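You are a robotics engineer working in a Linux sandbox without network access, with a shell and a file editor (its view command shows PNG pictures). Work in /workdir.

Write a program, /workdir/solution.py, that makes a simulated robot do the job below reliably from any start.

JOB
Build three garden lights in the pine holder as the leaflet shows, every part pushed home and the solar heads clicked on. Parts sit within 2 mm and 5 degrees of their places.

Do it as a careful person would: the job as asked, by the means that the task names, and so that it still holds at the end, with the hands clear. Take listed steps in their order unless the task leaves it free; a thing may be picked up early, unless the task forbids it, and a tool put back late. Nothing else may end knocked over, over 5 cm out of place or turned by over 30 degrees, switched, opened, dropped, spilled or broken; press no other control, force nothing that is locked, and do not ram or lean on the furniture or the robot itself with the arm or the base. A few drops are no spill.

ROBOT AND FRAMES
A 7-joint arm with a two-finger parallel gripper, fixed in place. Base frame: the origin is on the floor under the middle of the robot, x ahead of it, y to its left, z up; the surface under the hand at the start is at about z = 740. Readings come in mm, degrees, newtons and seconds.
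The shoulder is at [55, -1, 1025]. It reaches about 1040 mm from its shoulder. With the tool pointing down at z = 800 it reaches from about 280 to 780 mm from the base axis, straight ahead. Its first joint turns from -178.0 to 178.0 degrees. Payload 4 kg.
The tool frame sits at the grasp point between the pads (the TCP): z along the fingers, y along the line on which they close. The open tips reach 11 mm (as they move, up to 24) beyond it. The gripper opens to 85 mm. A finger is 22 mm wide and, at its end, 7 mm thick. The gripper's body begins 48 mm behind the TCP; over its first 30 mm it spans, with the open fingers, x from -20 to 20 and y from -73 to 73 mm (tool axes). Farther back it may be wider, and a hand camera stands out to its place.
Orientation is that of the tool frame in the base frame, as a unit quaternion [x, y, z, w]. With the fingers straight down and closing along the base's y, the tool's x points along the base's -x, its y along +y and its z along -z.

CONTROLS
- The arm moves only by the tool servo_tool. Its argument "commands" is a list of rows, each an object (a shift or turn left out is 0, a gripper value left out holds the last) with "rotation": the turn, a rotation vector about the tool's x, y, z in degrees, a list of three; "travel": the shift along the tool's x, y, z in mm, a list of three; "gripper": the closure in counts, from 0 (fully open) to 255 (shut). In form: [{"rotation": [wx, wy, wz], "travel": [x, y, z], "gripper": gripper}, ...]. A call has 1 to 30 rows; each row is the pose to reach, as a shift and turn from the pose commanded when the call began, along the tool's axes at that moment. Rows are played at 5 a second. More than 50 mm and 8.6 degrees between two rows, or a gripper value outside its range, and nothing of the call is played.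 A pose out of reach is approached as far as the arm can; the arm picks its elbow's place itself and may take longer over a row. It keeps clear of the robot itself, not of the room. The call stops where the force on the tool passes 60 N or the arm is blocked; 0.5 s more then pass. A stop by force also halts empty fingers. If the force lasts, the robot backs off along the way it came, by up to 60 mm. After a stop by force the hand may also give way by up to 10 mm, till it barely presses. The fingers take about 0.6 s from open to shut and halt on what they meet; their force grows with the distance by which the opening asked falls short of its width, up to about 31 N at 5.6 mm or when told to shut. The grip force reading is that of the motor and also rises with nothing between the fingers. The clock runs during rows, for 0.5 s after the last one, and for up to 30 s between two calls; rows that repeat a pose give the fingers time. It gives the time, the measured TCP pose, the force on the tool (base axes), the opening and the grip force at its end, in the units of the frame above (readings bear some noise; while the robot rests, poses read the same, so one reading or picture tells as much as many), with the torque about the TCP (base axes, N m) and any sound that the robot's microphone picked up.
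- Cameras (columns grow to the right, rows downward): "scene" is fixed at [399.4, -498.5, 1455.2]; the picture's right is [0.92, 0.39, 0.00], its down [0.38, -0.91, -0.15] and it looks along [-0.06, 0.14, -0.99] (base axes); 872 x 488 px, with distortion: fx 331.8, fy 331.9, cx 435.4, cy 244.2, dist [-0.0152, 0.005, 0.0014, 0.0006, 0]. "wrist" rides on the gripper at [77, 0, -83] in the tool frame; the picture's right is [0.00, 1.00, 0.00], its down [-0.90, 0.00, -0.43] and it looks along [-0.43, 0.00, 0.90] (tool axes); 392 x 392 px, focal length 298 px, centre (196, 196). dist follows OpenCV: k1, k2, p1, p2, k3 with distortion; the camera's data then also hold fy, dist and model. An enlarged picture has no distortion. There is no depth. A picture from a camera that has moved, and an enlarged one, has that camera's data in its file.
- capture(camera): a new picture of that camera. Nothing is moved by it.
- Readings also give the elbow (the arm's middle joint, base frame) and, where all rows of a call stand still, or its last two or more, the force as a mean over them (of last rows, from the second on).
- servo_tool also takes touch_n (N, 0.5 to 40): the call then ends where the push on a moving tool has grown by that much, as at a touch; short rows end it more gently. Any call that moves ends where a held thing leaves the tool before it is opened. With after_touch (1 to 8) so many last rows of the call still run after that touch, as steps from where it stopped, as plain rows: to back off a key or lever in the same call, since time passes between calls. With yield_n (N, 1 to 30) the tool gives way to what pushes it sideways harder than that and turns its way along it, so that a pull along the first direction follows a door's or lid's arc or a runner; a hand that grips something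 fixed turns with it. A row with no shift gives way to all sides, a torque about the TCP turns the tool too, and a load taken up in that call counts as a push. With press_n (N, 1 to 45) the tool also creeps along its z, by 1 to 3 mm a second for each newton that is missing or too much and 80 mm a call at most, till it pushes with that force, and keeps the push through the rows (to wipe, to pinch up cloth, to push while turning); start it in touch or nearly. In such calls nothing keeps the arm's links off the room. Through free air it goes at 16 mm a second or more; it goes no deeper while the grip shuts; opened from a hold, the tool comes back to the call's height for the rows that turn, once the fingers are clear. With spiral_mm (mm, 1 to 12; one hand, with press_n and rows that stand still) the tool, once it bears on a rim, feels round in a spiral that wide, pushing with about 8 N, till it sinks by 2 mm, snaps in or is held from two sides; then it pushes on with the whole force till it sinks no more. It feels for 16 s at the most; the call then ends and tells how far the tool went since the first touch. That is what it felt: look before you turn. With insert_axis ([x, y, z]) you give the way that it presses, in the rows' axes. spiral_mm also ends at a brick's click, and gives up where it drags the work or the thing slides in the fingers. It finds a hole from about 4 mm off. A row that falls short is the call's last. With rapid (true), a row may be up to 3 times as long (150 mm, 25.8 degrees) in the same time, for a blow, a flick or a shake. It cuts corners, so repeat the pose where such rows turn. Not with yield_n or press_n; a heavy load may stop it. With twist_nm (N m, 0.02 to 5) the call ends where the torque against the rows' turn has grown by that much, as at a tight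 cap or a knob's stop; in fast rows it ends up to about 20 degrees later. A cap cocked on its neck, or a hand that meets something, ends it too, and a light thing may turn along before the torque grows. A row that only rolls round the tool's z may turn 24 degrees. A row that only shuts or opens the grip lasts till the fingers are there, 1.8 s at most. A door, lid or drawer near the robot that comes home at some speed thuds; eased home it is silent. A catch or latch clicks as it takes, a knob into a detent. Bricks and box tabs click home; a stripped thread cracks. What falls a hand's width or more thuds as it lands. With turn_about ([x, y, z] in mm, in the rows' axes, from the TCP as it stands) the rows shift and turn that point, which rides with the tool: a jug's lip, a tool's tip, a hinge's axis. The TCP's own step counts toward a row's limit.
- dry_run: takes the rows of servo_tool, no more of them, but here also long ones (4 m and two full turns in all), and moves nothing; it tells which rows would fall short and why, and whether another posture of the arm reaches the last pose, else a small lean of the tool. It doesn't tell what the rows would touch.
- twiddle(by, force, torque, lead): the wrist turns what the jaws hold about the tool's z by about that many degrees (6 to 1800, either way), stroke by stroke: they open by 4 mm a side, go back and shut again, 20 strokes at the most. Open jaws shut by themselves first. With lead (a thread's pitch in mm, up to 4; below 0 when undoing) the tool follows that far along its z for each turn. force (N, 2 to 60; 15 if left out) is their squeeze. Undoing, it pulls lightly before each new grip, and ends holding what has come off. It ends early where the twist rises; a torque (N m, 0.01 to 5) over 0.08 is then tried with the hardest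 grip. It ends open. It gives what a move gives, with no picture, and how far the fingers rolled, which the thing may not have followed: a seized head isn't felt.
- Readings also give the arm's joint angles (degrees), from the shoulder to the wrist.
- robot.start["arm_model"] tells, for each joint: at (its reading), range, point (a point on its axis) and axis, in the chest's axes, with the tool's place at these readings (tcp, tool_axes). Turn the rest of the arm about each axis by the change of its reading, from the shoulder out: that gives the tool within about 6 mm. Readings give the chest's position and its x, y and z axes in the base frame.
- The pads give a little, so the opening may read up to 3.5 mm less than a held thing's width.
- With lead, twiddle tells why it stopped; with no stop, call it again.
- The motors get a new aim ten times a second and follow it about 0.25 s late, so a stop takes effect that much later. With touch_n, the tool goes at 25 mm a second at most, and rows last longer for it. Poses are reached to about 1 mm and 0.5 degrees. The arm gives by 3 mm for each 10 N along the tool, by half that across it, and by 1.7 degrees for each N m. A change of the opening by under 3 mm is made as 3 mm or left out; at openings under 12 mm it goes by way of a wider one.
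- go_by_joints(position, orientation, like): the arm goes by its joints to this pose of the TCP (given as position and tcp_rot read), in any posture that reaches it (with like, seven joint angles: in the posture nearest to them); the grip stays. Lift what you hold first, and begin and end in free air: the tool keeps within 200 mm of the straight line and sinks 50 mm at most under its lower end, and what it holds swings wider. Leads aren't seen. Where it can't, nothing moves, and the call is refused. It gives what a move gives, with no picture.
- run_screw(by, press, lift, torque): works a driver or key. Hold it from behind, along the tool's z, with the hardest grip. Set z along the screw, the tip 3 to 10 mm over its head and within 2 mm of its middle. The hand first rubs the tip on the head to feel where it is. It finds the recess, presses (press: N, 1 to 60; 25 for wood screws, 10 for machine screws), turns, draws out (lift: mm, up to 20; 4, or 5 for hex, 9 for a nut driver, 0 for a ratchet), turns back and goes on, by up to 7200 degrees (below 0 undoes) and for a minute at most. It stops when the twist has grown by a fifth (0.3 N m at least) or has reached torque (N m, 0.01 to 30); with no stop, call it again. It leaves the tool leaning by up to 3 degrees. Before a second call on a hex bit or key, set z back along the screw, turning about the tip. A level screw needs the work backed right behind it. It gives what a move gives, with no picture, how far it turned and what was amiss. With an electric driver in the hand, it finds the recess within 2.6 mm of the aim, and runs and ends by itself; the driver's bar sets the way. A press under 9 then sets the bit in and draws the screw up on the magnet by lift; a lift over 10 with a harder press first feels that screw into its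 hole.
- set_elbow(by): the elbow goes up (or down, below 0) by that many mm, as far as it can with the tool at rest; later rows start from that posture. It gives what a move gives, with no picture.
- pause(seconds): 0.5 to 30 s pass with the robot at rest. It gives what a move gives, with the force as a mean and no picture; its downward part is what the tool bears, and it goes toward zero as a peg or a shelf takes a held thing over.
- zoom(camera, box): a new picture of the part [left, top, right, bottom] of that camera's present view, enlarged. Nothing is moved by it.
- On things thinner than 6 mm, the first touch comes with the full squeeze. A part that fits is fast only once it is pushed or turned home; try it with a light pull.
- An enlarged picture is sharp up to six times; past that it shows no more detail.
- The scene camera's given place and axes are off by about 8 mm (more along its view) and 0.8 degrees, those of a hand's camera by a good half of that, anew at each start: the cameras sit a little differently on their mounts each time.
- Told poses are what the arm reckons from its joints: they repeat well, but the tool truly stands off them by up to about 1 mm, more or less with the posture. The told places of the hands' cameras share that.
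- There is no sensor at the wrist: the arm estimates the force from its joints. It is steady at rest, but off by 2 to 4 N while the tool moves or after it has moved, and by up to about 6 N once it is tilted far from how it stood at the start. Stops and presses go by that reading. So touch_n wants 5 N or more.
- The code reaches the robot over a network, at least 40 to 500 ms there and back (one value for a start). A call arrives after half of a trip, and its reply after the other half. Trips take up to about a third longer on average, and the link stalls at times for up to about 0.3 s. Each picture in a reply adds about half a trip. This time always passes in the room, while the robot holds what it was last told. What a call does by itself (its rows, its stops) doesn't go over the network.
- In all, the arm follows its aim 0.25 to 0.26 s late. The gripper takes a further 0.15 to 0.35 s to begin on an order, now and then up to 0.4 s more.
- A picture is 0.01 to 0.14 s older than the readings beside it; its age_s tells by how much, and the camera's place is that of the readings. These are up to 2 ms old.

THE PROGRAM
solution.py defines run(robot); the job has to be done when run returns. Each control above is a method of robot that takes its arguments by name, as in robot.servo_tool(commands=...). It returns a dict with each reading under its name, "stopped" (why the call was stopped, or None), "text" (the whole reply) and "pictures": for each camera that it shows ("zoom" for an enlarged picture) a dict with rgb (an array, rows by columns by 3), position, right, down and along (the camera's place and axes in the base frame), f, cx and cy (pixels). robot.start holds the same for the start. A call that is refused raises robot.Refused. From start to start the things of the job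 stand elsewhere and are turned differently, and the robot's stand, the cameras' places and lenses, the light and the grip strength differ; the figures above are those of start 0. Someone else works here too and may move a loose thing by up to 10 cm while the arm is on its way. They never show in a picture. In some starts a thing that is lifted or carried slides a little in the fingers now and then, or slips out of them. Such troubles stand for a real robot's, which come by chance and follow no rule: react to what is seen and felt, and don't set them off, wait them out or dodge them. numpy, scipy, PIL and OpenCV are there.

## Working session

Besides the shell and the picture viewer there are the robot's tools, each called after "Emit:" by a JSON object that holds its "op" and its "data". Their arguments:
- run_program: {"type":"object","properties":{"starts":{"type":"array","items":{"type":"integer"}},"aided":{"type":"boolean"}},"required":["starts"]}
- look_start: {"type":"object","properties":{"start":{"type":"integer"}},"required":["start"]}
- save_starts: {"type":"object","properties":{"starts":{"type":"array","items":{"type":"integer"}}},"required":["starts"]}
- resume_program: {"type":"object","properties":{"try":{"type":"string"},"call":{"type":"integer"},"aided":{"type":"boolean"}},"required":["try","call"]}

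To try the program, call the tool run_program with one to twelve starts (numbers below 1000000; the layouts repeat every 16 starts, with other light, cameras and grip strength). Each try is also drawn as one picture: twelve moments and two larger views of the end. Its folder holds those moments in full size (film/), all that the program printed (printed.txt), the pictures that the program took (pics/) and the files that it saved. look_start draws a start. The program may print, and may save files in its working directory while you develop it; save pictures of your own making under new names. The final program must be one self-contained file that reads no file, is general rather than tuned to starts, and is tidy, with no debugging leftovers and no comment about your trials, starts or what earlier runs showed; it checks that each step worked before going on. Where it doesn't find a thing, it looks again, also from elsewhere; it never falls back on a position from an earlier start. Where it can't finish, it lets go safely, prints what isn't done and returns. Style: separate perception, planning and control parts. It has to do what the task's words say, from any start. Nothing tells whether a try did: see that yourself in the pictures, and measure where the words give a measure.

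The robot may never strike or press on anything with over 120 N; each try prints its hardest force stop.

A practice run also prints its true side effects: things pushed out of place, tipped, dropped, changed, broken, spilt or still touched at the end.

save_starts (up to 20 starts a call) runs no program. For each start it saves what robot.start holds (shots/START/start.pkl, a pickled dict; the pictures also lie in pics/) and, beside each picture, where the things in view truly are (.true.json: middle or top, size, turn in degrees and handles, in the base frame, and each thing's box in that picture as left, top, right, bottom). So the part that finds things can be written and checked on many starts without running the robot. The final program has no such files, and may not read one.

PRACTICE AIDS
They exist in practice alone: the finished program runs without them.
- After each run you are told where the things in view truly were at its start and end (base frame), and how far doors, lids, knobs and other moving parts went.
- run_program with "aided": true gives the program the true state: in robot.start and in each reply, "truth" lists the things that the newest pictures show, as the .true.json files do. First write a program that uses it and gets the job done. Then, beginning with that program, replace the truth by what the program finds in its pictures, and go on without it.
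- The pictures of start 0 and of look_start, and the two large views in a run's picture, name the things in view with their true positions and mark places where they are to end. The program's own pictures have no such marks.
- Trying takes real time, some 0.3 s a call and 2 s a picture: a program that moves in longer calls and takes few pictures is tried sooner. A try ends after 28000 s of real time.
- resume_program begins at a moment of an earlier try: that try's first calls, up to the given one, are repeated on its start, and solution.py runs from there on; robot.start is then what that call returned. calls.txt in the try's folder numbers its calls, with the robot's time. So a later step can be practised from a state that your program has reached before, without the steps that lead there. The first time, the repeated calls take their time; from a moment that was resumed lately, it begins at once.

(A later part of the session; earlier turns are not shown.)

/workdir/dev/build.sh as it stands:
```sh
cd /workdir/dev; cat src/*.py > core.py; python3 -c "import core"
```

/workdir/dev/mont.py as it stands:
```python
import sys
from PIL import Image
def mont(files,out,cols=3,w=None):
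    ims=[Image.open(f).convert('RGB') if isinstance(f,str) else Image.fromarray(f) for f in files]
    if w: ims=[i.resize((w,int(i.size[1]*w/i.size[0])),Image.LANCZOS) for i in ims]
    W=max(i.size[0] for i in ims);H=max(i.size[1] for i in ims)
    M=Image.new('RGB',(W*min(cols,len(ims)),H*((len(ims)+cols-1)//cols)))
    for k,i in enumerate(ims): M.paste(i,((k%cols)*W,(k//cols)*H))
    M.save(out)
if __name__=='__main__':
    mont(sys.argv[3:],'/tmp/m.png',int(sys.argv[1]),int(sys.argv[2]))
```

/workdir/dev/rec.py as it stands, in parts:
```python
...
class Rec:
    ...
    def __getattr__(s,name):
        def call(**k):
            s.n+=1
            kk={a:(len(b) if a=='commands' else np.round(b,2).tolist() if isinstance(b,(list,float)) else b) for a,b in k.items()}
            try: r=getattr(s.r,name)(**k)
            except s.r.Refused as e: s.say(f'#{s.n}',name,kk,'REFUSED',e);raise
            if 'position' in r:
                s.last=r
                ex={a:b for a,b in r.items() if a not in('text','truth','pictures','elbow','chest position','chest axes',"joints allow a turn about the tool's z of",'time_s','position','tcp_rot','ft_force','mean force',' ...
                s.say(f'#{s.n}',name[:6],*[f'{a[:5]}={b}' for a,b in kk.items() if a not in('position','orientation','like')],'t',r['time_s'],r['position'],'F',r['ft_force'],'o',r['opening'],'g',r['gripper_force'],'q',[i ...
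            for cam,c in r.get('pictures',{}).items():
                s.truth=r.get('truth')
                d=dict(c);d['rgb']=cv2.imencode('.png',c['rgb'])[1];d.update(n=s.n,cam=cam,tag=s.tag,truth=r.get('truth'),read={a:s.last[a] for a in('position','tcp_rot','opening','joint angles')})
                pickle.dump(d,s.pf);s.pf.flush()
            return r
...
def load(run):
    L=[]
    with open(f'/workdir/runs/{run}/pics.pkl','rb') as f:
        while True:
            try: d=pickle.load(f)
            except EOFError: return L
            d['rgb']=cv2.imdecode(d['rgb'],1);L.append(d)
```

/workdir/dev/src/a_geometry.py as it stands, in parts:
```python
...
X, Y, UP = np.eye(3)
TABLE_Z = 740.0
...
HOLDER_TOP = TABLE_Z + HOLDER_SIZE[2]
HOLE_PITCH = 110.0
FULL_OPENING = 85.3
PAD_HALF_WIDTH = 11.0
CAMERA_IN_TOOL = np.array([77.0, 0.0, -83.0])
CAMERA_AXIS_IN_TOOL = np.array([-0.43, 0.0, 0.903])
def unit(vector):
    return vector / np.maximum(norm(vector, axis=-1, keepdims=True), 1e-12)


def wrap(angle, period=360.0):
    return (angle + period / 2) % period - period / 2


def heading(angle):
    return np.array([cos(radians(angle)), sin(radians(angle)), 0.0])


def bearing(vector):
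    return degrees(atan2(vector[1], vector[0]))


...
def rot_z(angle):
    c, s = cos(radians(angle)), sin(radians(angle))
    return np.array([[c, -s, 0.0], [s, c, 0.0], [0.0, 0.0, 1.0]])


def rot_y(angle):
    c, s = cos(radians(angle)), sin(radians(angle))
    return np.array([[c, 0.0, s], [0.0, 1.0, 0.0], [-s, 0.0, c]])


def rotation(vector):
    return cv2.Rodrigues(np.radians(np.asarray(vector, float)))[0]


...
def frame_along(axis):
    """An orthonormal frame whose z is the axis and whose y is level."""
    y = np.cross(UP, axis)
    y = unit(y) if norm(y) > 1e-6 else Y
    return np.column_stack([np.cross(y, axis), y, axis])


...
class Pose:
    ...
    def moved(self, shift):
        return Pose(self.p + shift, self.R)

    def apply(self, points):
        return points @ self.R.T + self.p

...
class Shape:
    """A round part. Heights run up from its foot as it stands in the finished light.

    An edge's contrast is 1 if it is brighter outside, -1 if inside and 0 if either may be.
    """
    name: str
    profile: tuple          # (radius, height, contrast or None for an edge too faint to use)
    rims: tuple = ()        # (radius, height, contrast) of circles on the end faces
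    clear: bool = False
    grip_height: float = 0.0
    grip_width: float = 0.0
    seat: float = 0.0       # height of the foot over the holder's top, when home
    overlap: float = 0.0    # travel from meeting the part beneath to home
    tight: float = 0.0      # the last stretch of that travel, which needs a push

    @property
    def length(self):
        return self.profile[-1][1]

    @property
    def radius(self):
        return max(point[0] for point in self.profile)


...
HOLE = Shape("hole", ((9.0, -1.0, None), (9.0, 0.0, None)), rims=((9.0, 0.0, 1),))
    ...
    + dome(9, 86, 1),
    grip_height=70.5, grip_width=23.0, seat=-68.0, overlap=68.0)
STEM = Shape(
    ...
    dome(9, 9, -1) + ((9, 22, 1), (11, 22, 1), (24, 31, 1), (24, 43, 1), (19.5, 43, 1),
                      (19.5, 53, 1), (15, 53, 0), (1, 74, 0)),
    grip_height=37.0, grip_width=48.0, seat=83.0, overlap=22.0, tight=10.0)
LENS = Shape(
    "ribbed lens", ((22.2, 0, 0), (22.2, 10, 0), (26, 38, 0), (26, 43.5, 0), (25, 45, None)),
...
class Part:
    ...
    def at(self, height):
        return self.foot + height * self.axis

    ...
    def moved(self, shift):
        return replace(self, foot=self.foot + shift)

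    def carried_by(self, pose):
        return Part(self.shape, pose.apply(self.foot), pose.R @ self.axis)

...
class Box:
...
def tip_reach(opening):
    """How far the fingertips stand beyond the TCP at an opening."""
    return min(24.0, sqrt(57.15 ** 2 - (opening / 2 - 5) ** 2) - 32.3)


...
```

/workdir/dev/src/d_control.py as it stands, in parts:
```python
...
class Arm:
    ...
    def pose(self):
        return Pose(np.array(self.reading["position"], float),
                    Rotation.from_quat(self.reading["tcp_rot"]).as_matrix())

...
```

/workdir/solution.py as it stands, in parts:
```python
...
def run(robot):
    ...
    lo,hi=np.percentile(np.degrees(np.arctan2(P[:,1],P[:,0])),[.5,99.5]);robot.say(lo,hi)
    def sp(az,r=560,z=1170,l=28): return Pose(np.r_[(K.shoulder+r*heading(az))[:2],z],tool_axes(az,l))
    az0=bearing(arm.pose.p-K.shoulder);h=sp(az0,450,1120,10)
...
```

View /tmp/m.png

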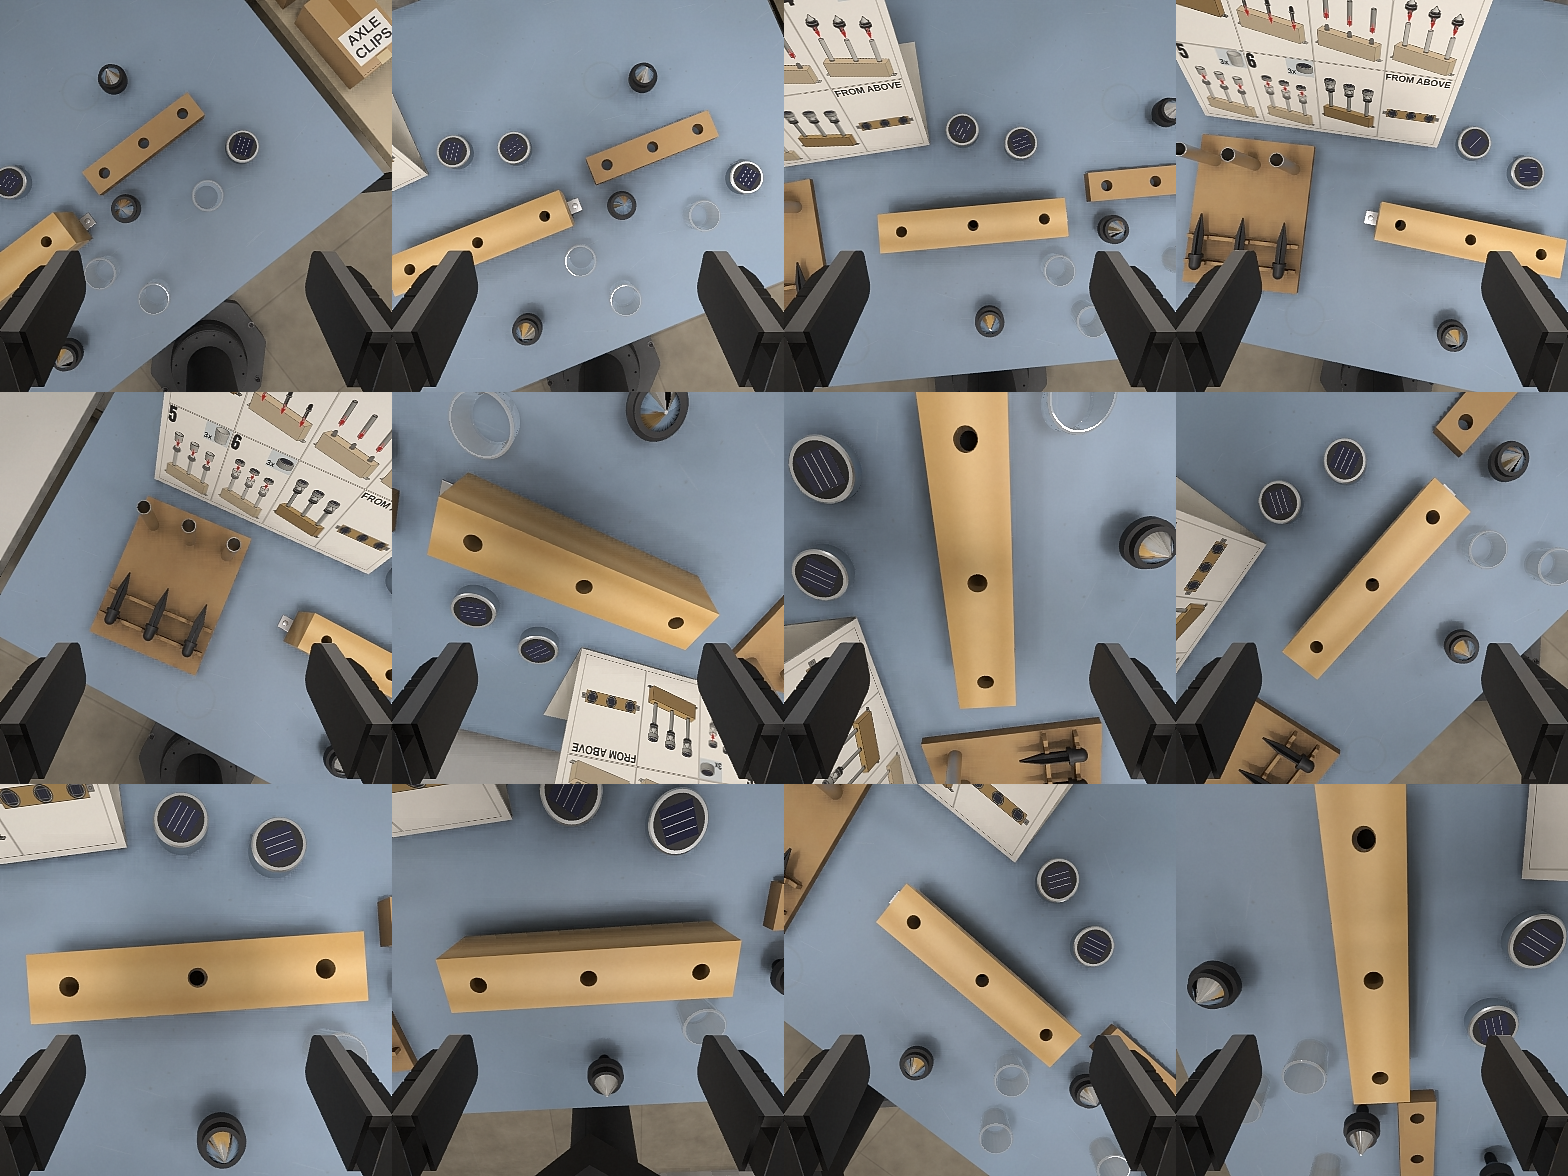

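```bash
cd /workdir; cat > dev/src/b_perception.py <<'E'

# ======================================================================================
# Perception: pictures, outlines, calibration and finding things
# ======================================================================================

class View:
    """A picture with its camera. mount is the camera's shift and turn off its told place."""

    def __init__(self, picture, mount=np.zeros(6)):
        self.picture = picture
        self.rgb = picture["rgb"]
        axes = np.column_stack([picture[name] for name in ("right", "down", "along")])
        left, _, right = np.linalg.svd(axes)
        told = Pose(np.array(picture["position"], float), left @ right)
        self.pose = Pose(told.apply(mount[:3]), told.R @ rotation(mount[3:]))
        self.focal = picture["f"]
        self.centre = np.array([picture["cx"], picture["cy"]]) - 0.5
        self.size = np.array(self.rgb.shape[1::-1])

    def project(self, points):
        local = (points - self.pose.p) @ self.pose.R
        return local[..., :2] / np.maximum(local[..., 2:], 5.0) * self.focal + self.centre

    def scale(self, points):
        """Pixels per millimetre at the points."""
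        return self.focal / np.maximum((points - self.pose.p) @ self.pose.R[:, 2], 5.0)

    def on_level(self, pixels, z):
        rays = (pixels - self.centre) / self.focal @ self.pose.R[:, :2].T + self.pose.R[:, 2]
        return self.pose.p + rays * (z - self.pose.p[2]) / np.minimum(rays[..., 2:], -0.02)

    def shows(self, pixels, margin=0.0):
        return np.all((pixels >= margin) & (pixels <= self.size - 1 - margin), axis=-1)

    def lookup(self, image, pixels):
        index = np.clip(np.rint(pixels).astype(int), 0, self.size - 1)
        return image[index[..., 1], index[..., 0]]

    def cover(self, lumps, grow=0):
        """The pixels that the convex hulls of some point sets cover."""
        mask = np.zeros(self.rgb.shape[:2], np.uint8)
        for points in lumps:
            hull = cv2.convexHull(np.rint(self.project(points)).astype(np.int32))
            cv2.fillConvexPoly(mask, hull, 1)
        return grown(mask, grow)


def disc(radius):
    return cv2.getStructuringElement(cv2.MORPH_ELLIPSE, (2 * int(radius) + 1,) * 2)


def grown(mask, radius):
    return cv2.dilate(mask.astype(np.uint8), disc(radius)) > 0


def shrunk(mask, radius):
    return ~grown(~mask, radius)


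def pixels_of(mask):
    return np.argwhere(mask)[:, ::-1].astype(float)


def blobs(mask, least):
    """The pixels of each connected patch that has at least so many."""
    count, labels, stats, _ = cv2.connectedComponentsWithStats(mask.astype(np.uint8))
    return [pixels_of(labels == i) for i in range(1, count) if stats[i, cv2.CC_STAT_AREA] >= least]


def part_lumps(part):
    rings = part.rings(20)
    return list(np.concatenate([rings[:-1], rings[1:]], axis=1))


def finger_lumps(pose, opening):
    gap, tip = opening / 2, tip_reach(opening)
    sections = ((12, gap, gap + 8, tip), (13, gap, gap + 20, tip - 38),
                (20, gap, gap + 32, tip - 42), (20, 12, 72, -55))
    lumps = []
    for side in (-1, 1):
        rings = [[(sx * x, side * y, z) for sx in (-1, 1) for y in (inner, outer)]
                 for x, inner, outer, z in sections]
        lumps += [pose.apply(np.array(a + b)) for a, b in zip(rings, rings[1:])]
    return lumps


# ---- Fitting a part's outline to a picture --------------------------------------------

@dataclass(frozen=True, eq=False)
class Outline:
    points: np.ndarray      # on the part's visible edges
    normals: np.ndarray     # outwards, square to the edge and to the line of sight
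    contrast: np.ndarray

    def select(self, keep):
        return Outline(self.points[keep], self.normals[keep], self.contrast[keep])

    def in_picture(self, view):
        pixels = view.project(self.points)
        along = np.cross(self.normals, unit(self.points - view.pose.p))
        along = unit(view.project(self.points + 0.1 * along) - pixels)
        across = view.project(self.points + 0.1 * self.normals) - pixels
        return pixels, unit(across - along * np.sum(across * along, axis=1, keepdims=True))


def edge_samples(shape, eye_radius, eye_height, spacing=2.5):
    """Rows of radius, height, angle, radial and upward run (0 on circles), contrast, is-rim."""
    corners = np.array([(0, shape.profile[0][1])] + [point[:2] for point in shape.profile]
                       + [(0, shape.length)], float)
    runs = np.diff(corners, axis=0)
    sideways = runs[:, 1] * eye_radius
    ahead = -runs[:, 1] * corners[:-1, 0] - runs[:, 0] * (eye_height - corners[:-1, 1])

    def circle(radius):
        return np.linspace(0, 2 * np.pi, max(12, int(2 * np.pi * radius / spacing)), False)

    rows = []
    for i, (radius, height, contrast) in enumerate(shape.profile):
        if contrast is None:
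            continue
        if runs[i, 0] * runs[i + 1, 1] > runs[i, 1] * runs[i + 1, 0]:
            angles = circle(radius)
            facing = np.outer(np.cos(angles), sideways[i:i + 2]) + ahead[i:i + 2]
            rows += [(radius, height, a, 0, 0, contrast, 0) for a in angles[facing.prod(1) < 0]]
        if abs(ahead[i + 1]) < abs(sideways[i + 1]):
            angle = acos(-ahead[i + 1] / sideways[i + 1])
            count = int(norm(runs[i + 1]) / spacing) + 1
            rows += [(*(corners[i + 1] + (k + 0.5) / count * runs[i + 1]), side * angle,
                      *runs[i + 1], contrast, 0) for k in range(count) for side in (-1, 1)]
    for radius, height, contrast in shape.rims:
        rows += [(radius, height, a, 0, 0, contrast, 1) for a in circle(radius)]
    return np.array(rows, float)


def outline(part, eye):
    """The silhouette of a part and the rims that are seen from the eye."""
    shape, offset = part.shape, eye - part.foot
    eye_height = offset @ part.axis
    across = unit(np.cross(part.axis, offset + 1e-3 * X))
    frame = np.column_stack([np.cross(across, part.axis), across, part.axis])
    eye = offset @ frame
    radius, height, angle, run, rise, contrast, is_rim = edge_samples(shape, eye[0], eye_height).T
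    spokes = np.column_stack([np.cos(angle), np.sin(angle), np.zeros_like(angle)])
    points = spokes * radius[:, None] + np.outer(height, UP)
    tangents = np.where(rise[:, None] > 0, spokes * run[:, None] + np.outer(rise, UP),
                        np.cross(UP, spokes))
    sight = unit(points - eye)
    normals = unit(np.cross(tangents, sight))
    normals *= np.where(np.sum(normals * spokes, axis=1) < 0, -1, 1)[:, None]

    depths = np.arange(-60.5, 61, 1.5)
    probes = points[:, None] + depths[:, None] * sight[:, None]
    radii, heights = np.array([point[:2] for point in shape.profile], float).T
    girth = np.minimum(*(np.interp(probes[..., 2] + slack, heights, radii, 0, 0)
                         for slack in (-0.2, 0.2)))
    inside = np.hypot(probes[..., 0], probes[..., 1]) < girth - 0.3
    hidden = inside[:, depths < 0].any(axis=1) & (not shape.clear)
    seen = np.where(is_rim > 0, ~hidden, ~inside.any(axis=1))
    return Outline(points @ frame.T + part.foot, normals @ frame.T, contrast).select(seen)


def edge_strength(slopes, contrast):
    """How well colour slopes [..., rgb] across an edge suit its expected contrast."""
    return np.where(contrast == 0, np.sqrt(np.mean(slopes ** 2, axis=-1)),
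                    contrast * slopes.mean(axis=-1))


@dataclass(frozen=True, eq=False)
class Freedom:
    """How far a part may be shifted along and turned about the axes of a frame."""
    shift: tuple
    turn: tuple
    frame: np.ndarray = None

    @property
    def axes(self):
        return np.eye(3) if self.frame is None else self.frame


@dataclass(frozen=True, eq=False)
class Match:
    part: Part
    quality: float          # the share of the outline that lies on edges of the picture


class Matcher:
    """Fits outlines to one picture. Hidden pixels and points under a height are left out."""
    FAINT = 0.12            # the weakest slope that counts, in root grey levels per mm
    LEAST_POINTS = 12

    def __init__(self, view, near, hidden=None, above=0.0):
        self.view, self.hidden, self.above = view, hidden, above
        self.scale = float(view.scale(near))
        tones = np.sqrt(view.rgb.astype(np.float32) + 4)
        self.fine = cv2.GaussianBlur(view.rgb.astype(np.float32), (0, 0),
                                     max(0.7, 0.2 * self.scale))
        coarse = cv2.GaussianBlur(tones, (0, 0), max(0.8, 0.55 * self.scale))
        self.slopes = np.stack(np.gradient(coarse * self.scale, axis=(1, 0)), axis=2)

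    def visible(self, part):
        edges = outline(part, self.view.pose.p)
        edges = edges.select(edges.points[:, 2] > self.above)
        pixels = self.view.project(edges.points)
        keep = self.view.shows(pixels, 3)
        if self.hidden is not None:
            keep &= ~self.view.lookup(self.hidden, pixels)
        return edges.select(keep), max(keep.sum(), 0.6 * len(keep), self.LEAST_POINTS)

    def search(self, part, first, second):
        """The best match among all sums of a shift from each of two lists."""
        edges, count = self.visible(part)
        if len(edges.points) < self.LEAST_POINTS:
            return Match(part, 0.0)
        edges, count = edges.select(slice(None, None, 2)), count / 2
        _, across = edges.in_picture(self.view)
        shifts = (first[:, None] + second).reshape(-1, 3)
        slopes = self.view.lookup(self.slopes, self.view.project(edges.points + shifts[:, None]))
        u, v = across.astype(np.float32).T[..., None]
        square = edge_strength(slopes[:, :, 0] * u + slopes[:, :, 1] * v, edges.contrast)
        askew = np.abs(slopes[:, :, 1] * u - slopes[:, :, 0] * v).mean(axis=-1)
        votes = np.maximum(square - 1.5 * askew, 0) / (np.abs(square) + self.FAINT)
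        scores = votes.sum(axis=1) / count
        return Match(part.moved(shifts[scores.argmax()]), float(scores.max()))

    def offsets(self, edges, window):
        """How far outside each outline point its edge lies in the picture, and how sure it is."""
        pixels, across = edges.in_picture(self.view)
        reach = max(2.5, window * self.scale)
        steps = np.arange(-int(2 * reach) - 2, int(2 * reach) + 3) / 2
        grid = (pixels[:, None] + steps[:, None] * across[:, None]).astype(np.float32)
        colours = cv2.remap(self.fine, grid, None, cv2.INTER_CUBIC,
                            borderMode=cv2.BORDER_REPLICATE)
        level = 2 * np.sqrt(colours.mean(axis=(1, 2), keepdims=True) + 4)
        slopes = (colours[:, 2:] - colours[:, :-2]) * self.scale / level
        strength = edge_strength(slopes, edges.contrast[:, None])
        before, middle, after = strength[:, :-2], strength[:, 1:-1], strength[:, 2:]
        peaks = np.where((middle >= before) & (middle > after), np.maximum(middle, 0), 0)
        steps = steps[2:-2]
        best = np.arange(len(pixels)), (np.sqrt(peaks) * np.exp(-(steps / reach) ** 2)).argmax(1)
        bend = np.minimum(before[best] - 2 * middle[best] + after[best], -1e-9)
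        found = steps[best[1]] + np.clip(0.25 * (before[best] - after[best]) / bend, -0.5, 0.5)
        per_mm = np.sum((self.view.project(edges.points + edges.normals) - pixels) * across, 1)
        return found / per_mm, np.clip(peaks[best] / self.FAINT - 0.5, 0, 1)

    def refine(self, part, freedom):
        """Draw the outline onto the edges next to it."""
        stiffness = 0.6 / np.array([*freedom.shift, *freedom.turn])
        total, quality, axes = np.zeros(6), 0.0, freedom.axes
        for window in (2.5, 2.0, 1.5, 1.0, 1.0, 0.7, 0.7):
            edges, count = self.visible(part)
            if len(edges.points) < self.LEAST_POINTS:
                return Match(part, 0.0)
            offsets, sureness = self.offsets(edges, window)
            pivot = part.at(part.shape.grip_height)
            levers = np.radians(np.cross(edges.points - pivot, edges.normals))
            effect = np.hstack([edges.normals @ axes, levers @ axes])
            step = np.zeros(6)
            for _ in range(3):
                weights = sureness / (1 + ((offsets - effect @ step) / (0.3 * window)) ** 2)
                step = np.linalg.solve((effect.T * weights) @ effect + np.diag(stiffness ** 2),
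                                       (effect.T * weights) @ offsets - stiffness ** 2 * total)
            total += step
            turn = rotation(axes @ step[3:])
            part = part.moved(-pivot).carried_by(Pose(pivot + axes @ step[:3], turn))
            close = np.abs(offsets - effect @ step) < part.shape.slack + 0.3 / self.scale
            quality = float(np.sum(sureness * close) / count)
        return Match(part, quality)

    def fit(self, guesses, first, second, freedom):
        """Search from every guess and refine the best two."""
        rough = sorted((self.search(guess, first, second) for guess in guesses),
                       key=lambda match: -match.quality)
        return max((self.refine(match.part, freedom) for match in rough[:2]),
                   key=lambda match: match.quality)


def span(direction, reach, step=1.0):
    return np.outer(np.arange(-int(reach / step), int(reach / step) + 1) * step, direction)


def stripe_direction(view, head):
    """The direction of the stripes on a solar head's panel."""
    frame = frame_along(head.axis)
    grid = np.stack(np.meshgrid(*[np.arange(-22, 22, 0.2)] * 2), axis=-1)
    pixels = view.project(head.top + grid @ frame[:, :2].T).astype(np.float32)
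    face = cv2.remap(np.sqrt(view.rgb.mean(axis=2, dtype=np.float32)), pixels, None,
                     cv2.INTER_LINEAR, borderMode=cv2.BORDER_REPLICATE)
    down, right = np.gradient(cv2.GaussianBlur(face, (0, 0), 2.5))
    weight, angle, radius = np.hypot(down, right), np.arctan2(down, right), norm(grid, axis=-1)
    square = np.angle(np.sum((weight ** 2 * np.exp(4j * angle))[radius < 21]), deg=True) / 4
    rough = np.angle(np.sum((weight * np.exp(2j * angle))[radius < 13]), deg=True) / 2
    return frame @ heading(rough + wrap(square - rough, 90.0) + 90)


# ---- Colours and furniture ------------------------------------------------------------

class Colours:
    """Sorts the pixels of a wide picture into blue table, wood and other things on the table."""

    def __init__(self, view):
        rgb = cv2.GaussianBlur(view.rgb.astype(np.float32), (0, 0), 1.0) + 6
        blueness, light = np.log(rgb[..., 2] / rgb[..., 0]), rgb.mean(axis=2)
        bluish = (blueness > 0.14) & (light > 60)
        if bluish.mean() < 0.02:
            bluish = blueness >= np.percentile(blueness, 98)
        tint = blueness - np.median(blueness[bluish])
        self.light = light / np.median(light[bluish])
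        self.table = (np.abs(tint) < 0.11) & (self.light > 0.4) & (blueness > 0.08)
        self.wood = (tint < -0.68) & (self.light > 0.33)
        outline_ = np.zeros(light.shape, np.uint8)
        patches = blobs(shrunk(self.table, 2), 0.004 * light.size)
        if patches:
            cv2.fillConvexPoly(outline_, cv2.convexHull(np.vstack(patches).astype(np.int32)), 1)
        self.other = (outline_ > 0) & ~self.table & ~self.wood


def table_bearings(view, shoulder):
    """The bearings from the shoulder between which the blue table lies, or None."""
    patches = blobs(shrunk(Colours(view).table, 2), 1500)
    if not patches:
        return None
    points = view.on_level(np.vstack(patches), TABLE_Z) - shoulder
    points = points[norm(points[:, :2], axis=1) < 900]
    if len(points) < 500:
        return None
    return np.percentile(np.degrees(np.arctan2(points[:, 1], points[:, 0])), [0.5, 99.5])


def holes_in(view):
    """The places of dark round holes in wood, taken to be at the holder's height."""
    colours = Colours(view)
    wood = colours.wood & (colours.light > 0.6)
    freedom = Freedom((10, 10, 0.01), (0.01,) * 3)
    holes = []
    for pixels in blobs(ndimage.binary_fill_holes(wood) & ~wood, 25):
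        place = view.on_level(pixels.mean(axis=0), HOLDER_TOP)
        if 100 < len(pixels) / view.scale(place) ** 2 < 400:
            match = Matcher(view, place).refine(Part(HOLE, place, UP), freedom)
            if match.quality > 0.75:
                holes.append(match.part.foot)
    return holes


def find_holder(views):
    """The three holes of the holder, evenly spaced on a line, or None."""
    places = [hole for view in views for hole in holes_in(view)]
    rows = [(abs(norm(a - b) - 2 * HOLE_PITCH) + norm((a + b) / 2 - middle), (a, middle, b))
            for a, b in combinations(places, 2) for middle in places]
    error, row = min(rows, key=lambda entry: entry[0], default=(np.inf, None))
    return np.array(row) if error < 10 else None


def standing_box(middle, yaw, size):
    return Box(Pose(np.array([*middle[:2], TABLE_Z + size[2] / 2]), rot_z(yaw)), np.array(size) / 2)


def find_leaflet(views, shoulder):
    """The standing leaflet as boxes for its sheet and its prop, found by its foot line."""
    border = []
    for view in views:
        colours = Colours(view)
        paper = shrunk(grown(colours.other & (colours.light > 0.8), 2), 2)
        paper &= grown(shrunk(paper, 9), 20)
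        border.append(view.on_level(pixels_of(paper & grown(colours.table, 2)), TABLE_Z))
    points = np.vstack(border) - shoulder
    if len(points) < 200:
        return []
    lines = []
    for yaw in bearing(np.median(points, axis=0)) + np.arange(-60, 60, 0.5):
        votes, bins = np.histogram(points @ heading(yaw), np.arange(400, 1200, 4.0))
        votes = votes[1:] + votes[:-1]
        lines.append((votes.max(), yaw, bins[votes.argmax() + 1]))
    votes, yaw, distance = max(lines)
    if votes < 200:
        return []
    back, along = heading(yaw), heading(yaw + 90)
    places = np.sort(points[np.abs(points @ back - distance) < 6] @ along)
    first = np.argmax(np.searchsorted(places, places + LEAFLET_WIDTH) - np.arange(len(places)))
    foot = shoulder + distance * back + (places[first] + LEAFLET_WIDTH / 2) * along
    foot[2] = TABLE_Z
    slope = rot_z(yaw) @ rot_y(LEAFLET_LEAN)
    half = np.array([4, LEAFLET_WIDTH / 2 + 8, LEAFLET_HEIGHT / 2 + 4])
    return [Box(Pose(foot + slope[:, 2] * LEAFLET_HEIGHT / 2, slope), half),
            standing_box(foot + 135 * back, yaw, (130, LEAFLET_WIDTH + 16, 120))]


def find_trays(views, furniture):
    """The low wooden things, the parts board and the dish block, as boxes."""
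    cell, extent = 4.0, 1100
    grid = np.stack(np.meshgrid(*[np.arange(-extent, extent, cell)] * 2, [TABLE_Z + 16]), -1)
    grid = grid[:, :, 0]
    wooden, seen = np.zeros((2,) + grid.shape[:2])
    for view, fingers in views:
        colours, pixels = Colours(view), view.project(grid)
        free = ~view.cover([box.corners() for box in furniture] + fingers, 3)
        shown = view.shows(pixels) & view.lookup(free, pixels)
        seen += shown
        wooden += shown & view.lookup(colours.wood & colours.within, pixels)
    trays = []
    for cells in blobs(grown(shrunk(grown(wooden > 0.5 * seen, 1), 3), 2), 250):
        middle, size, yaw = cv2.minAreaRect((cells * cell - extent).astype(np.float32))
        height = BOARD_HEIGHT if min(size) > 100 else DISH_BLOCK_HEIGHT
        trays.append(standing_box(middle, yaw, (size[0] + cell, size[1] + cell, height)))
    return trays


# ---- Calibrating the hand camera ------------------------------------------------------

def pad_outline(pose, opening, eye):
    """The edges of the fingertips that stand out against the background."""
    gap, tip = opening / 2, tip_reach(opening)
    points, normals = [], []
    for side in (-1, 1):
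        front, rear = (np.array([x, side * gap, tip]) for x in (PAD_HALF_WIDTH, -PAD_HALF_WIDTH))
        inner = pose.apply(np.array([0, side * (gap + 4), tip - 15]))
        for a, b in ((front + 6 * side * Y, front), (front, rear), (rear, rear - 30 * UP)):
            line = pose.apply(a + np.outer(np.linspace(0.2, 0.8, 8), b - a))
            normal = unit(np.cross(line[-1] - line[0], line[0] - eye))
            points += list(line)
            normals += [normal * np.sign(normal @ (line[0] - inner))] * len(line)
    return Outline(np.array(points), np.array(normals), np.zeros(len(points)))


def calibrate(shots, holes):
    """The camera's mount and the holes, from pictures of the holder with the fingers open.

    A shot is a picture with the tool's pose. The holes, seen from many sides, give the
    camera's turn; the fingertips, which are the same in every picture, give its place.
    """
    sightings = []
    for picture, _ in shots:
        view = View(picture)
        for place in holes_in(view):
            gaps = norm(holes - place, axis=1)
            if gaps.min() < 25:
                sightings.append((picture, gaps.argmin(), view.project(place)))
    if len(sightings) < 10:
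        return None

    def row(values):
        return values[6:9] + np.outer([-1, 0, 1], HOLE_PITCH * heading(values[9]))

    def misses(values, pad_pixels=None):
        gaps = [(View(picture, values[:6]).project(row(values)[index]) - pixel) / 0.4
                for picture, index, pixel in sightings]
        gaps += [values[:3] / 5, values[3:6] / 0.5, [(values[8] - HOLDER_TOP) / 1.0]]
        if pad_pixels is not None:
            shifts = View(steady, values[:6]).project(pads.points) - pad_pixels
            gaps.append(np.sum(shifts * across, axis=1) * sureness / 0.6)
        return np.concatenate(gaps)

    values = np.array([0.0] * 6 + [*holes.mean(axis=0), bearing(holes[2] - holes[0])])
    values = least_squares(misses, values, loss="soft_l1").x
    steady = dict(shots[0][0], position=CAMERA_IN_TOOL, right=Y,
                  down=np.cross(CAMERA_AXIS_IN_TOOL, Y), along=CAMERA_AXIS_IN_TOOL,
                  rgb=np.median([picture["rgb"] for picture, _ in shots], axis=0))
    for window in (3.0, 1.5, 0.8):
        view = View(steady, values[:6])
        pads = pad_outline(Pose(np.zeros(3), np.eye(3)), FULL_OPENING, view.pose.p)
        offsets, sureness = Matcher(view, np.zeros(3)).offsets(pads, window)
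        across = pads.in_picture(view)[1]
        found = view.project(pads.points + offsets[:, None] * pads.normals)
        values = least_squares(misses, values, loss="soft_l1", args=(found,)).x
    return values[:6], row(values)

E
python3 - <<'E'
import re
p='/workdir/dev/src/a_geometry.py';s=open(p).read()
s=s.replace("    clear: bool = False\n","    clear: bool = False\n    slack: float = 0.4      # how far its true outline may lie off that of the profile\n")
s=s.replace("    grip_height=70.5,","    slack=0.8, grip_height=70.5,")
s=s.replace("(15, 53, 0), (1, 74, 0)),\n","(15, 53, 0), (1, 74, 0)),\n    rims=((15, 53, -1),),\n")
s=s.replace("FULL_OPENING =","BOARD_HEIGHT = 12.0\nDISH_BLOCK_HEIGHT = 22.0\nCRADLE_HEIGHT = 33.0\nLEAFLET_WIDTH, LEAFLET_HEIGHT, LEAFLET_LEAN = 420.0, 297.0, 27.0\nFULL_OPENING =")
open(p,'w').write(s)
p='/workdir/dev/src/b_perception.py';s=open(p).read()
s=s.replace("outline_ = np","hull = np").replace("fillConvexPoly(outline_,","fillConvexPoly(hull,").replace("        self.other = (outline_ > 0) &","        self.within = hull > 0\n        self.other = self.within &")
open(p,'w').write(s)
E
bash dev/build.sh; sed -i 's/r=560,z=1170,l=28/r=520,z=1170,l=27/' solution.py
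```

```text
(no output)
```

Emit:
{"op": "run_program", "data": {"starts": [4,8,10,15,14], "aided": true}}

```text
start 4: the program ran to its end; ended at 70 s after 62 calls; force stops 0; side effects: none; picture: runs/009_start4/film.png
truly, at the start (base frame, mm): ground spike middle [86.0, 615.0, 773.0], turned -33.0 degrees; steel stem middle [162.0, 732.0, 802.0], turned -33.0 degrees; reflector base middle [615.0, 521.0, 777.0], turned 133.0 degrees; ribbed lens middle [440.0, 318.0, 762.0], turned 176.0 degrees; ground spike middle [144.0, 576.0, 773.0], turned -33.0 degrees; steel stem middle [221.0, 694.0, 802.0], turned -33.0 degrees; reflector base middle [566.0, 213.0, 777.0], turned 133.0 degrees; ribbed lens middle [425.0, 159.0, 762.0], turned 136.0 degrees; ground spike middle [203.0, 538.0, 773.0], turned -33.0 degrees; steel stem middle [279.0, 656.0, 802.0], turned -33.0 degrees; reflector base middle [504.0, 104.0, 777.0], turned 10.0 degrees; ribbed lens middle [811.0, 48.0, 762.0], turned 58.0 degrees; solar head middle [515.0, 438.0, 750.0], turned 8.0 degrees; solar head middle [628.0, 81.0, 750.0], turned 103.0 degrees; solar head middle [666.0, -54.0, 750.0], turned 159.0 degrees; parts board middle [174.0, 623.0, 756.0], turned -33.0 degrees
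truly, at the end (base frame, mm): ground spike middle [86.0, 615.0, 773.0], turned -33.0 degrees; steel stem middle [162.0, 732.0, 802.0], turned -33.0 degrees; reflector base middle [615.0, 521.0, 777.0], turned 133.0 degrees; ribbed lens middle [440.0, 318.0, 762.0], turned 176.0 degrees; ground spike middle [144.0, 576.0, 773.0], turned -33.0 degrees; steel stem middle [221.0, 694.0, 802.0], turned -33.0 degrees; reflector base middle [566.0, 213.0, 777.0], turned 133.0 degrees; ribbed lens middle [425.0, 159.0, 762.0], turned 136.0 degrees; ground spike middle [203.0, 538.0, 773.0], turned -33.0 degrees; steel stem middle [279.0, 656.0, 802.0], turned -33.0 degrees; reflector base middle [504.0, 104.0, 777.0], turned 10.0 degrees; ribbed lens middle [811.0, 48.0, 762.0], turned 58.0 degrees; solar head middle [515.0, 438.0, 750.0], turned 8.0 degrees; solar head middle [628.0, 81.0, 750.0], turned 103.0 degrees; solar head middle [666.0, -54.0, 750.0], turned 159.0 degrees; parts board middle [174.0, 623.0, 756.0], turned -33.0 degrees

start 8: the program ran to its end; ended at 67 s after 62 calls; force stops 0; side effects: none; picture: runs/009_start8/film.png
truly, at the start (base frame, mm): ground spike middle [546.0, -98.0, 773.0], turned -119.0 degrees; steel stem middle [668.0, -167.0, 802.0], turned -119.0 degrees; reflector base middle [351.0, -289.0, 777.0], turned 68.0 degrees; ribbed lens middle [494.0, -534.0, 762.0], turned -141.0 degrees; ground spike middle [511.0, -159.0, 773.0], turned -119.0 degrees; steel stem middle [634.0, -228.0, 802.0], turned -119.0 degrees; reflector base middle [97.0, -838.0, 777.0], turned 38.0 degrees; ribbed lens middle [236.0, -328.0, 762.0], turned -70.0 degrees; ground spike middle [477.0, -220.0, 773.0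], turned -119.0 degrees; steel stem middle [600.0, -289.0, 802.0], turned -119.0 degrees; reflector base middle [213.0, -777.0, 764.0], turned 118.0 degrees; ribbed lens middle [492.0, -743.0, 762.0], turned 154.0 degrees; solar head middle [257.0, -439.0, 750.0], turned 37.0 degrees; solar head middle [76.0, -620.0, 750.0], turned -119.0 degrees; solar head middle [-33.0, -747.0, 750.0], turned -61.0 degrees
truly, at the end (base frame, mm): ground spike middle [546.0, -98.0, 773.0], turned -119.0 degrees; steel stem middle [668.0, -167.0, 802.0], turned -119.0 degrees; reflector base middle [351.0, -289.0, 777.0], turned 68.0 degrees; ribbed lens middle [494.0, -534.0, 762.0], turned -141.0 degrees; ground spike middle [511.0, -159.0, 773.0], turned -119.0 degrees; steel stem middle [634.0, -228.0, 802.0], turned -119.0 degrees; reflector base middle [97.0, -838.0, 777.0], turned 38.0 degrees; ribbed lens middle [236.0, -328.0, 762.0], turned -70.0 degrees; ground spike middle [477.0, -220.0, 773.0], turned -119.0 degrees; steel stem middle [600.0, -289.0, 802.0], turned -119.0 degrees; reflector base middle [213.0, -777.0, 764.0], turned 118.0 degrees; ribbed lens middle [492.0, -743.0, 762.0], turned 154.0 degrees; solar head middle [257.0, -439.0, 750.0], turned 37.0 degrees; solar head middle [76.0, -620.0, 750.0], turned -119.0 degrees; solar head middle [-33.0, -747.0, 750.0], turned -61.0 degrees; parts board middle [560.0, -186.0, 756.0], turned -119.0 degrees

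start 10: the program ran to its end; ended at 86 s after 62 calls; force stops 0; side effects: none; picture: runs/009_start10/film.png
truly, at the start (base frame, mm): ground spike middle [519.0, 367.0, 773.0], turned -84.0 degrees; steel stem middle [659.0, 381.0, 802.0], turned -84.0 degrees; reflector base middle [425.0, -194.0, 777.0], turned 158.0 degrees; ribbed lens middle [727.0, -344.0, 762.0], turned 92.0 degrees; ground spike middle [526.0, 297.0, 773.0], turned -84.0 degrees; steel stem middle [666.0, 311.0, 802.0], turned -84.0 degrees; reflector base middle [444.0, -474.0, 777.0], turned -50.0 degrees; ribbed lens middle [503.0, 35.0, 762.0], turned -34.0 degrees; ground spike middle [533.0, 228.0, 773.0], turned -84.0 degrees; steel stem middle [673.0, 241.0, 802.0], turned -84.0 degrees; reflector base middle [560.0, -273.0, 777.0], turned 55.0 degrees; ribbed lens middle [490.0, -388.0, 762.0], turned -121.0 degrees; solar head middle [528.0, -61.0, 750.0], turned 38.0 degrees; solar head middle [508.0, -177.0, 750.0], turned -175.0 degrees; solar head middle [555.0, -516.0, 750.0], turned 113.0 degrees; parts board middle [581.0, 303.0, 756.0], turned -84.0 degrees
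truly, at the end (base frame, mm): ground spike middle [519.0, 367.0, 773.0], turned -84.0 degrees; steel stem middle [659.0, 381.0, 802.0], turned -84.0 degrees; reflector base middle [425.0, -194.0, 777.0], turned 158.0 degrees; ribbed lens middle [727.0, -344.0, 762.0], turned 92.0 degrees; ground spike middle [526.0, 297.0, 773.0], turned -84.0 degrees; steel stem middle [666.0, 311.0, 802.0], turned -84.0 degrees; reflector base middle [444.0, -474.0, 777.0], turned -50.0 degrees; ribbed lens middle [503.0, 35.0, 762.0], turned -34.0 degrees; ground spike middle [533.0, 228.0, 773.0], turned -84.0 degrees; steel stem middle [673.0, 241.0, 802.0], turned -84.0 degrees; reflector base middle [560.0, -273.0, 777.0], turned 55.0 degrees; ribbed lens middle [490.0, -388.0, 762.0], turned -121.0 degrees; solar head middle [528.0, -61.0, 750.0], turned 38.0 degrees; solar head middle [508.0, -177.0, 750.0], turned -175.0 degrees; solar head middle [555.0, -516.0, 750.0], turned 113.0 degrees; parts board middle [581.0, 303.0, 756.0], turned -84.0 degrees

start 15: the program ran to its end; ended at 69 s after 62 calls; force stops 0; side effects: none; picture: runs/009_start15/film.png
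truly, at the start (base frame, mm): ground spike middle [400.0, 231.0, 773.0], turned -71.0 degrees; steel stem middle [532.0, 277.0, 802.0], turned -71.0 degrees; reflector base middle [450.0, -459.0, 777.0], turned -55.0 degrees; ribbed lens middle [373.0, -324.0, 762.0], turned -7.0 degrees; ground spike middle [423.0, 165.0, 773.0], turned -71.0 degrees; steel stem middle [556.0, 211.0, 802.0], turned -71.0 degrees; reflector base middle [474.0, -217.0, 777.0], turned 38.0 degrees; ribbed lens middle [377.0, -201.0, 762.0], turned 138.0 degrees; ground spike middle [447.0, 99.0, 773.0], turned -71.0 degrees; steel stem middle [579.0, 145.0, 802.0], turned -71.0 degrees; reflector base middle [729.0, -459.0, 777.0], turned -120.0 degrees; ribbed lens middle [493.0, -297.0, 762.0], turned 79.0 degrees; solar head middle [518.0, -613.0, 750.0], turned -68.0 degrees; solar head middle [648.0, -162.0, 750.0], turned -124.0 degrees; solar head middle [755.0, -346.0, 750.0], turned 47.0 degrees; parts board middle [476.0, 183.0, 756.0], turned -71.0 degrees
truly, at the end (base frame, mm): ground spike middle [400.0, 231.0, 773.0], turned -71.0 degrees; steel stem middle [532.0, 277.0, 802.0], turned -71.0 degrees; reflector base middle [450.0, -459.0, 777.0], turned -55.0 degrees; ribbed lens middle [373.0, -324.0, 762.0], turned -7.0 degrees; ground spike middle [423.0, 165.0, 773.0], turned -71.0 degrees; steel stem middle [556.0, 211.0, 802.0], turned -71.0 degrees; reflector base middle [474.0, -217.0, 777.0], turned 38.0 degrees; ribbed lens middle [377.0, -201.0, 762.0], turned 138.0 degrees; ground spike middle [447.0, 99.0, 773.0], turned -71.0 degrees; steel stem middle [579.0, 145.0, 802.0], turned -71.0 degrees; reflector base middle [729.0, -459.0, 777.0],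 turned -120.0 degrees; ribbed lens middle [493.0, -297.0, 762.0], turned 79.0 degrees; solar head middle [518.0, -613.0, 750.0], turned -68.0 degrees; solar head middle [648.0, -162.0, 750.0], turned -124.0 degrees; solar head middle [755.0, -346.0, 750.0], turned 47.0 degrees; parts board middle [476.0, 183.0, 756.0], turned -71.0 degrees

start 14: the program ran to its end; ended at 66 s after 62 calls; force stops 0; side effects: none; picture: runs/009_start14/film.png
truly, at the start (base frame, mm): ground spike middle [701.0, 3.0, 773.0], turned -153.0 degrees; steel stem middle [766.0, -121.0, 802.0], turned -153.0 degrees; reflector base middle [481.0, -607.0, 777.0], turned -27.0 degrees; ribbed lens middle [100.0, -615.0, 762.0], turned -119.0 degrees; ground spike middle [639.0, -29.0, 773.0], turned -153.0 degrees; steel stem middle [704.0, -154.0, 802.0], turned -153.0 degrees; reflector base middle [383.0, -315.0, 777.0], turned -32.0 degrees; ribbed lens middle [294.0, -273.0, 762.0], turned 6.0 degrees; ground spike middle [577.0, -61.0, 773.0], turned -153.0 degrees; steel stem middle [642.0, -186.0, 802.0], turned -153.0 degrees; reflector base middle [168.0, -708.0, 777.0], turned -136.0 degrees; ribbed lens middle [224.0, -442.0, 762.0], turned -39.0 degrees; solar head middle [93.0, -442.0, 750.0], turned -28.0 degrees; solar head middle [64.0, -705.0, 750.0], turned 127.0 degrees; solar head middle [176.0, -329.0, 750.0], turned 163.0 degrees; parts board middle [664.0, -78.0, 756.0], turned -153.0 degrees
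truly, at the end (base frame, mm): ground spike middle [701.0, 3.0, 773.0], turned -153.0 degrees; steel stem middle [766.0, -121.0, 802.0], turned -153.0 degrees; reflector base middle [481.0, -607.0, 777.0], turned -27.0 degrees; ribbed lens middle [100.0, -615.0, 762.0], turned -119.0 degrees; ground spike middle [639.0, -29.0, 773.0], turned -153.0 degrees; steel stem middle [704.0, -154.0, 802.0], turned -153.0 degrees; reflector base middle [383.0, -315.0, 777.0], turned -32.0 degrees; ribbed lens middle [294.0, -273.0, 762.0], turned 6.0 degrees; ground spike middle [577.0, -61.0, 773.0], turned -153.0 degrees; steel stem middle [642.0, -186.0, 802.0], turned -153.0 degrees; reflector base middle [168.0, -708.0, 777.0], turned -136.0 degrees; ribbed lens middle [224.0, -442.0, 762.0], turned -39.0 degrees; solar head middle [93.0, -442.0, 750.0], turned -28.0 degrees; solar head middle [64.0, -705.0, 750.0], turned 127.0 degrees; solar head middle [176.0, -329.0, 750.0], turned 163.0 degrees; parts board middle [664.0, -78.0, 756.0], turned -153.0 degrees
```

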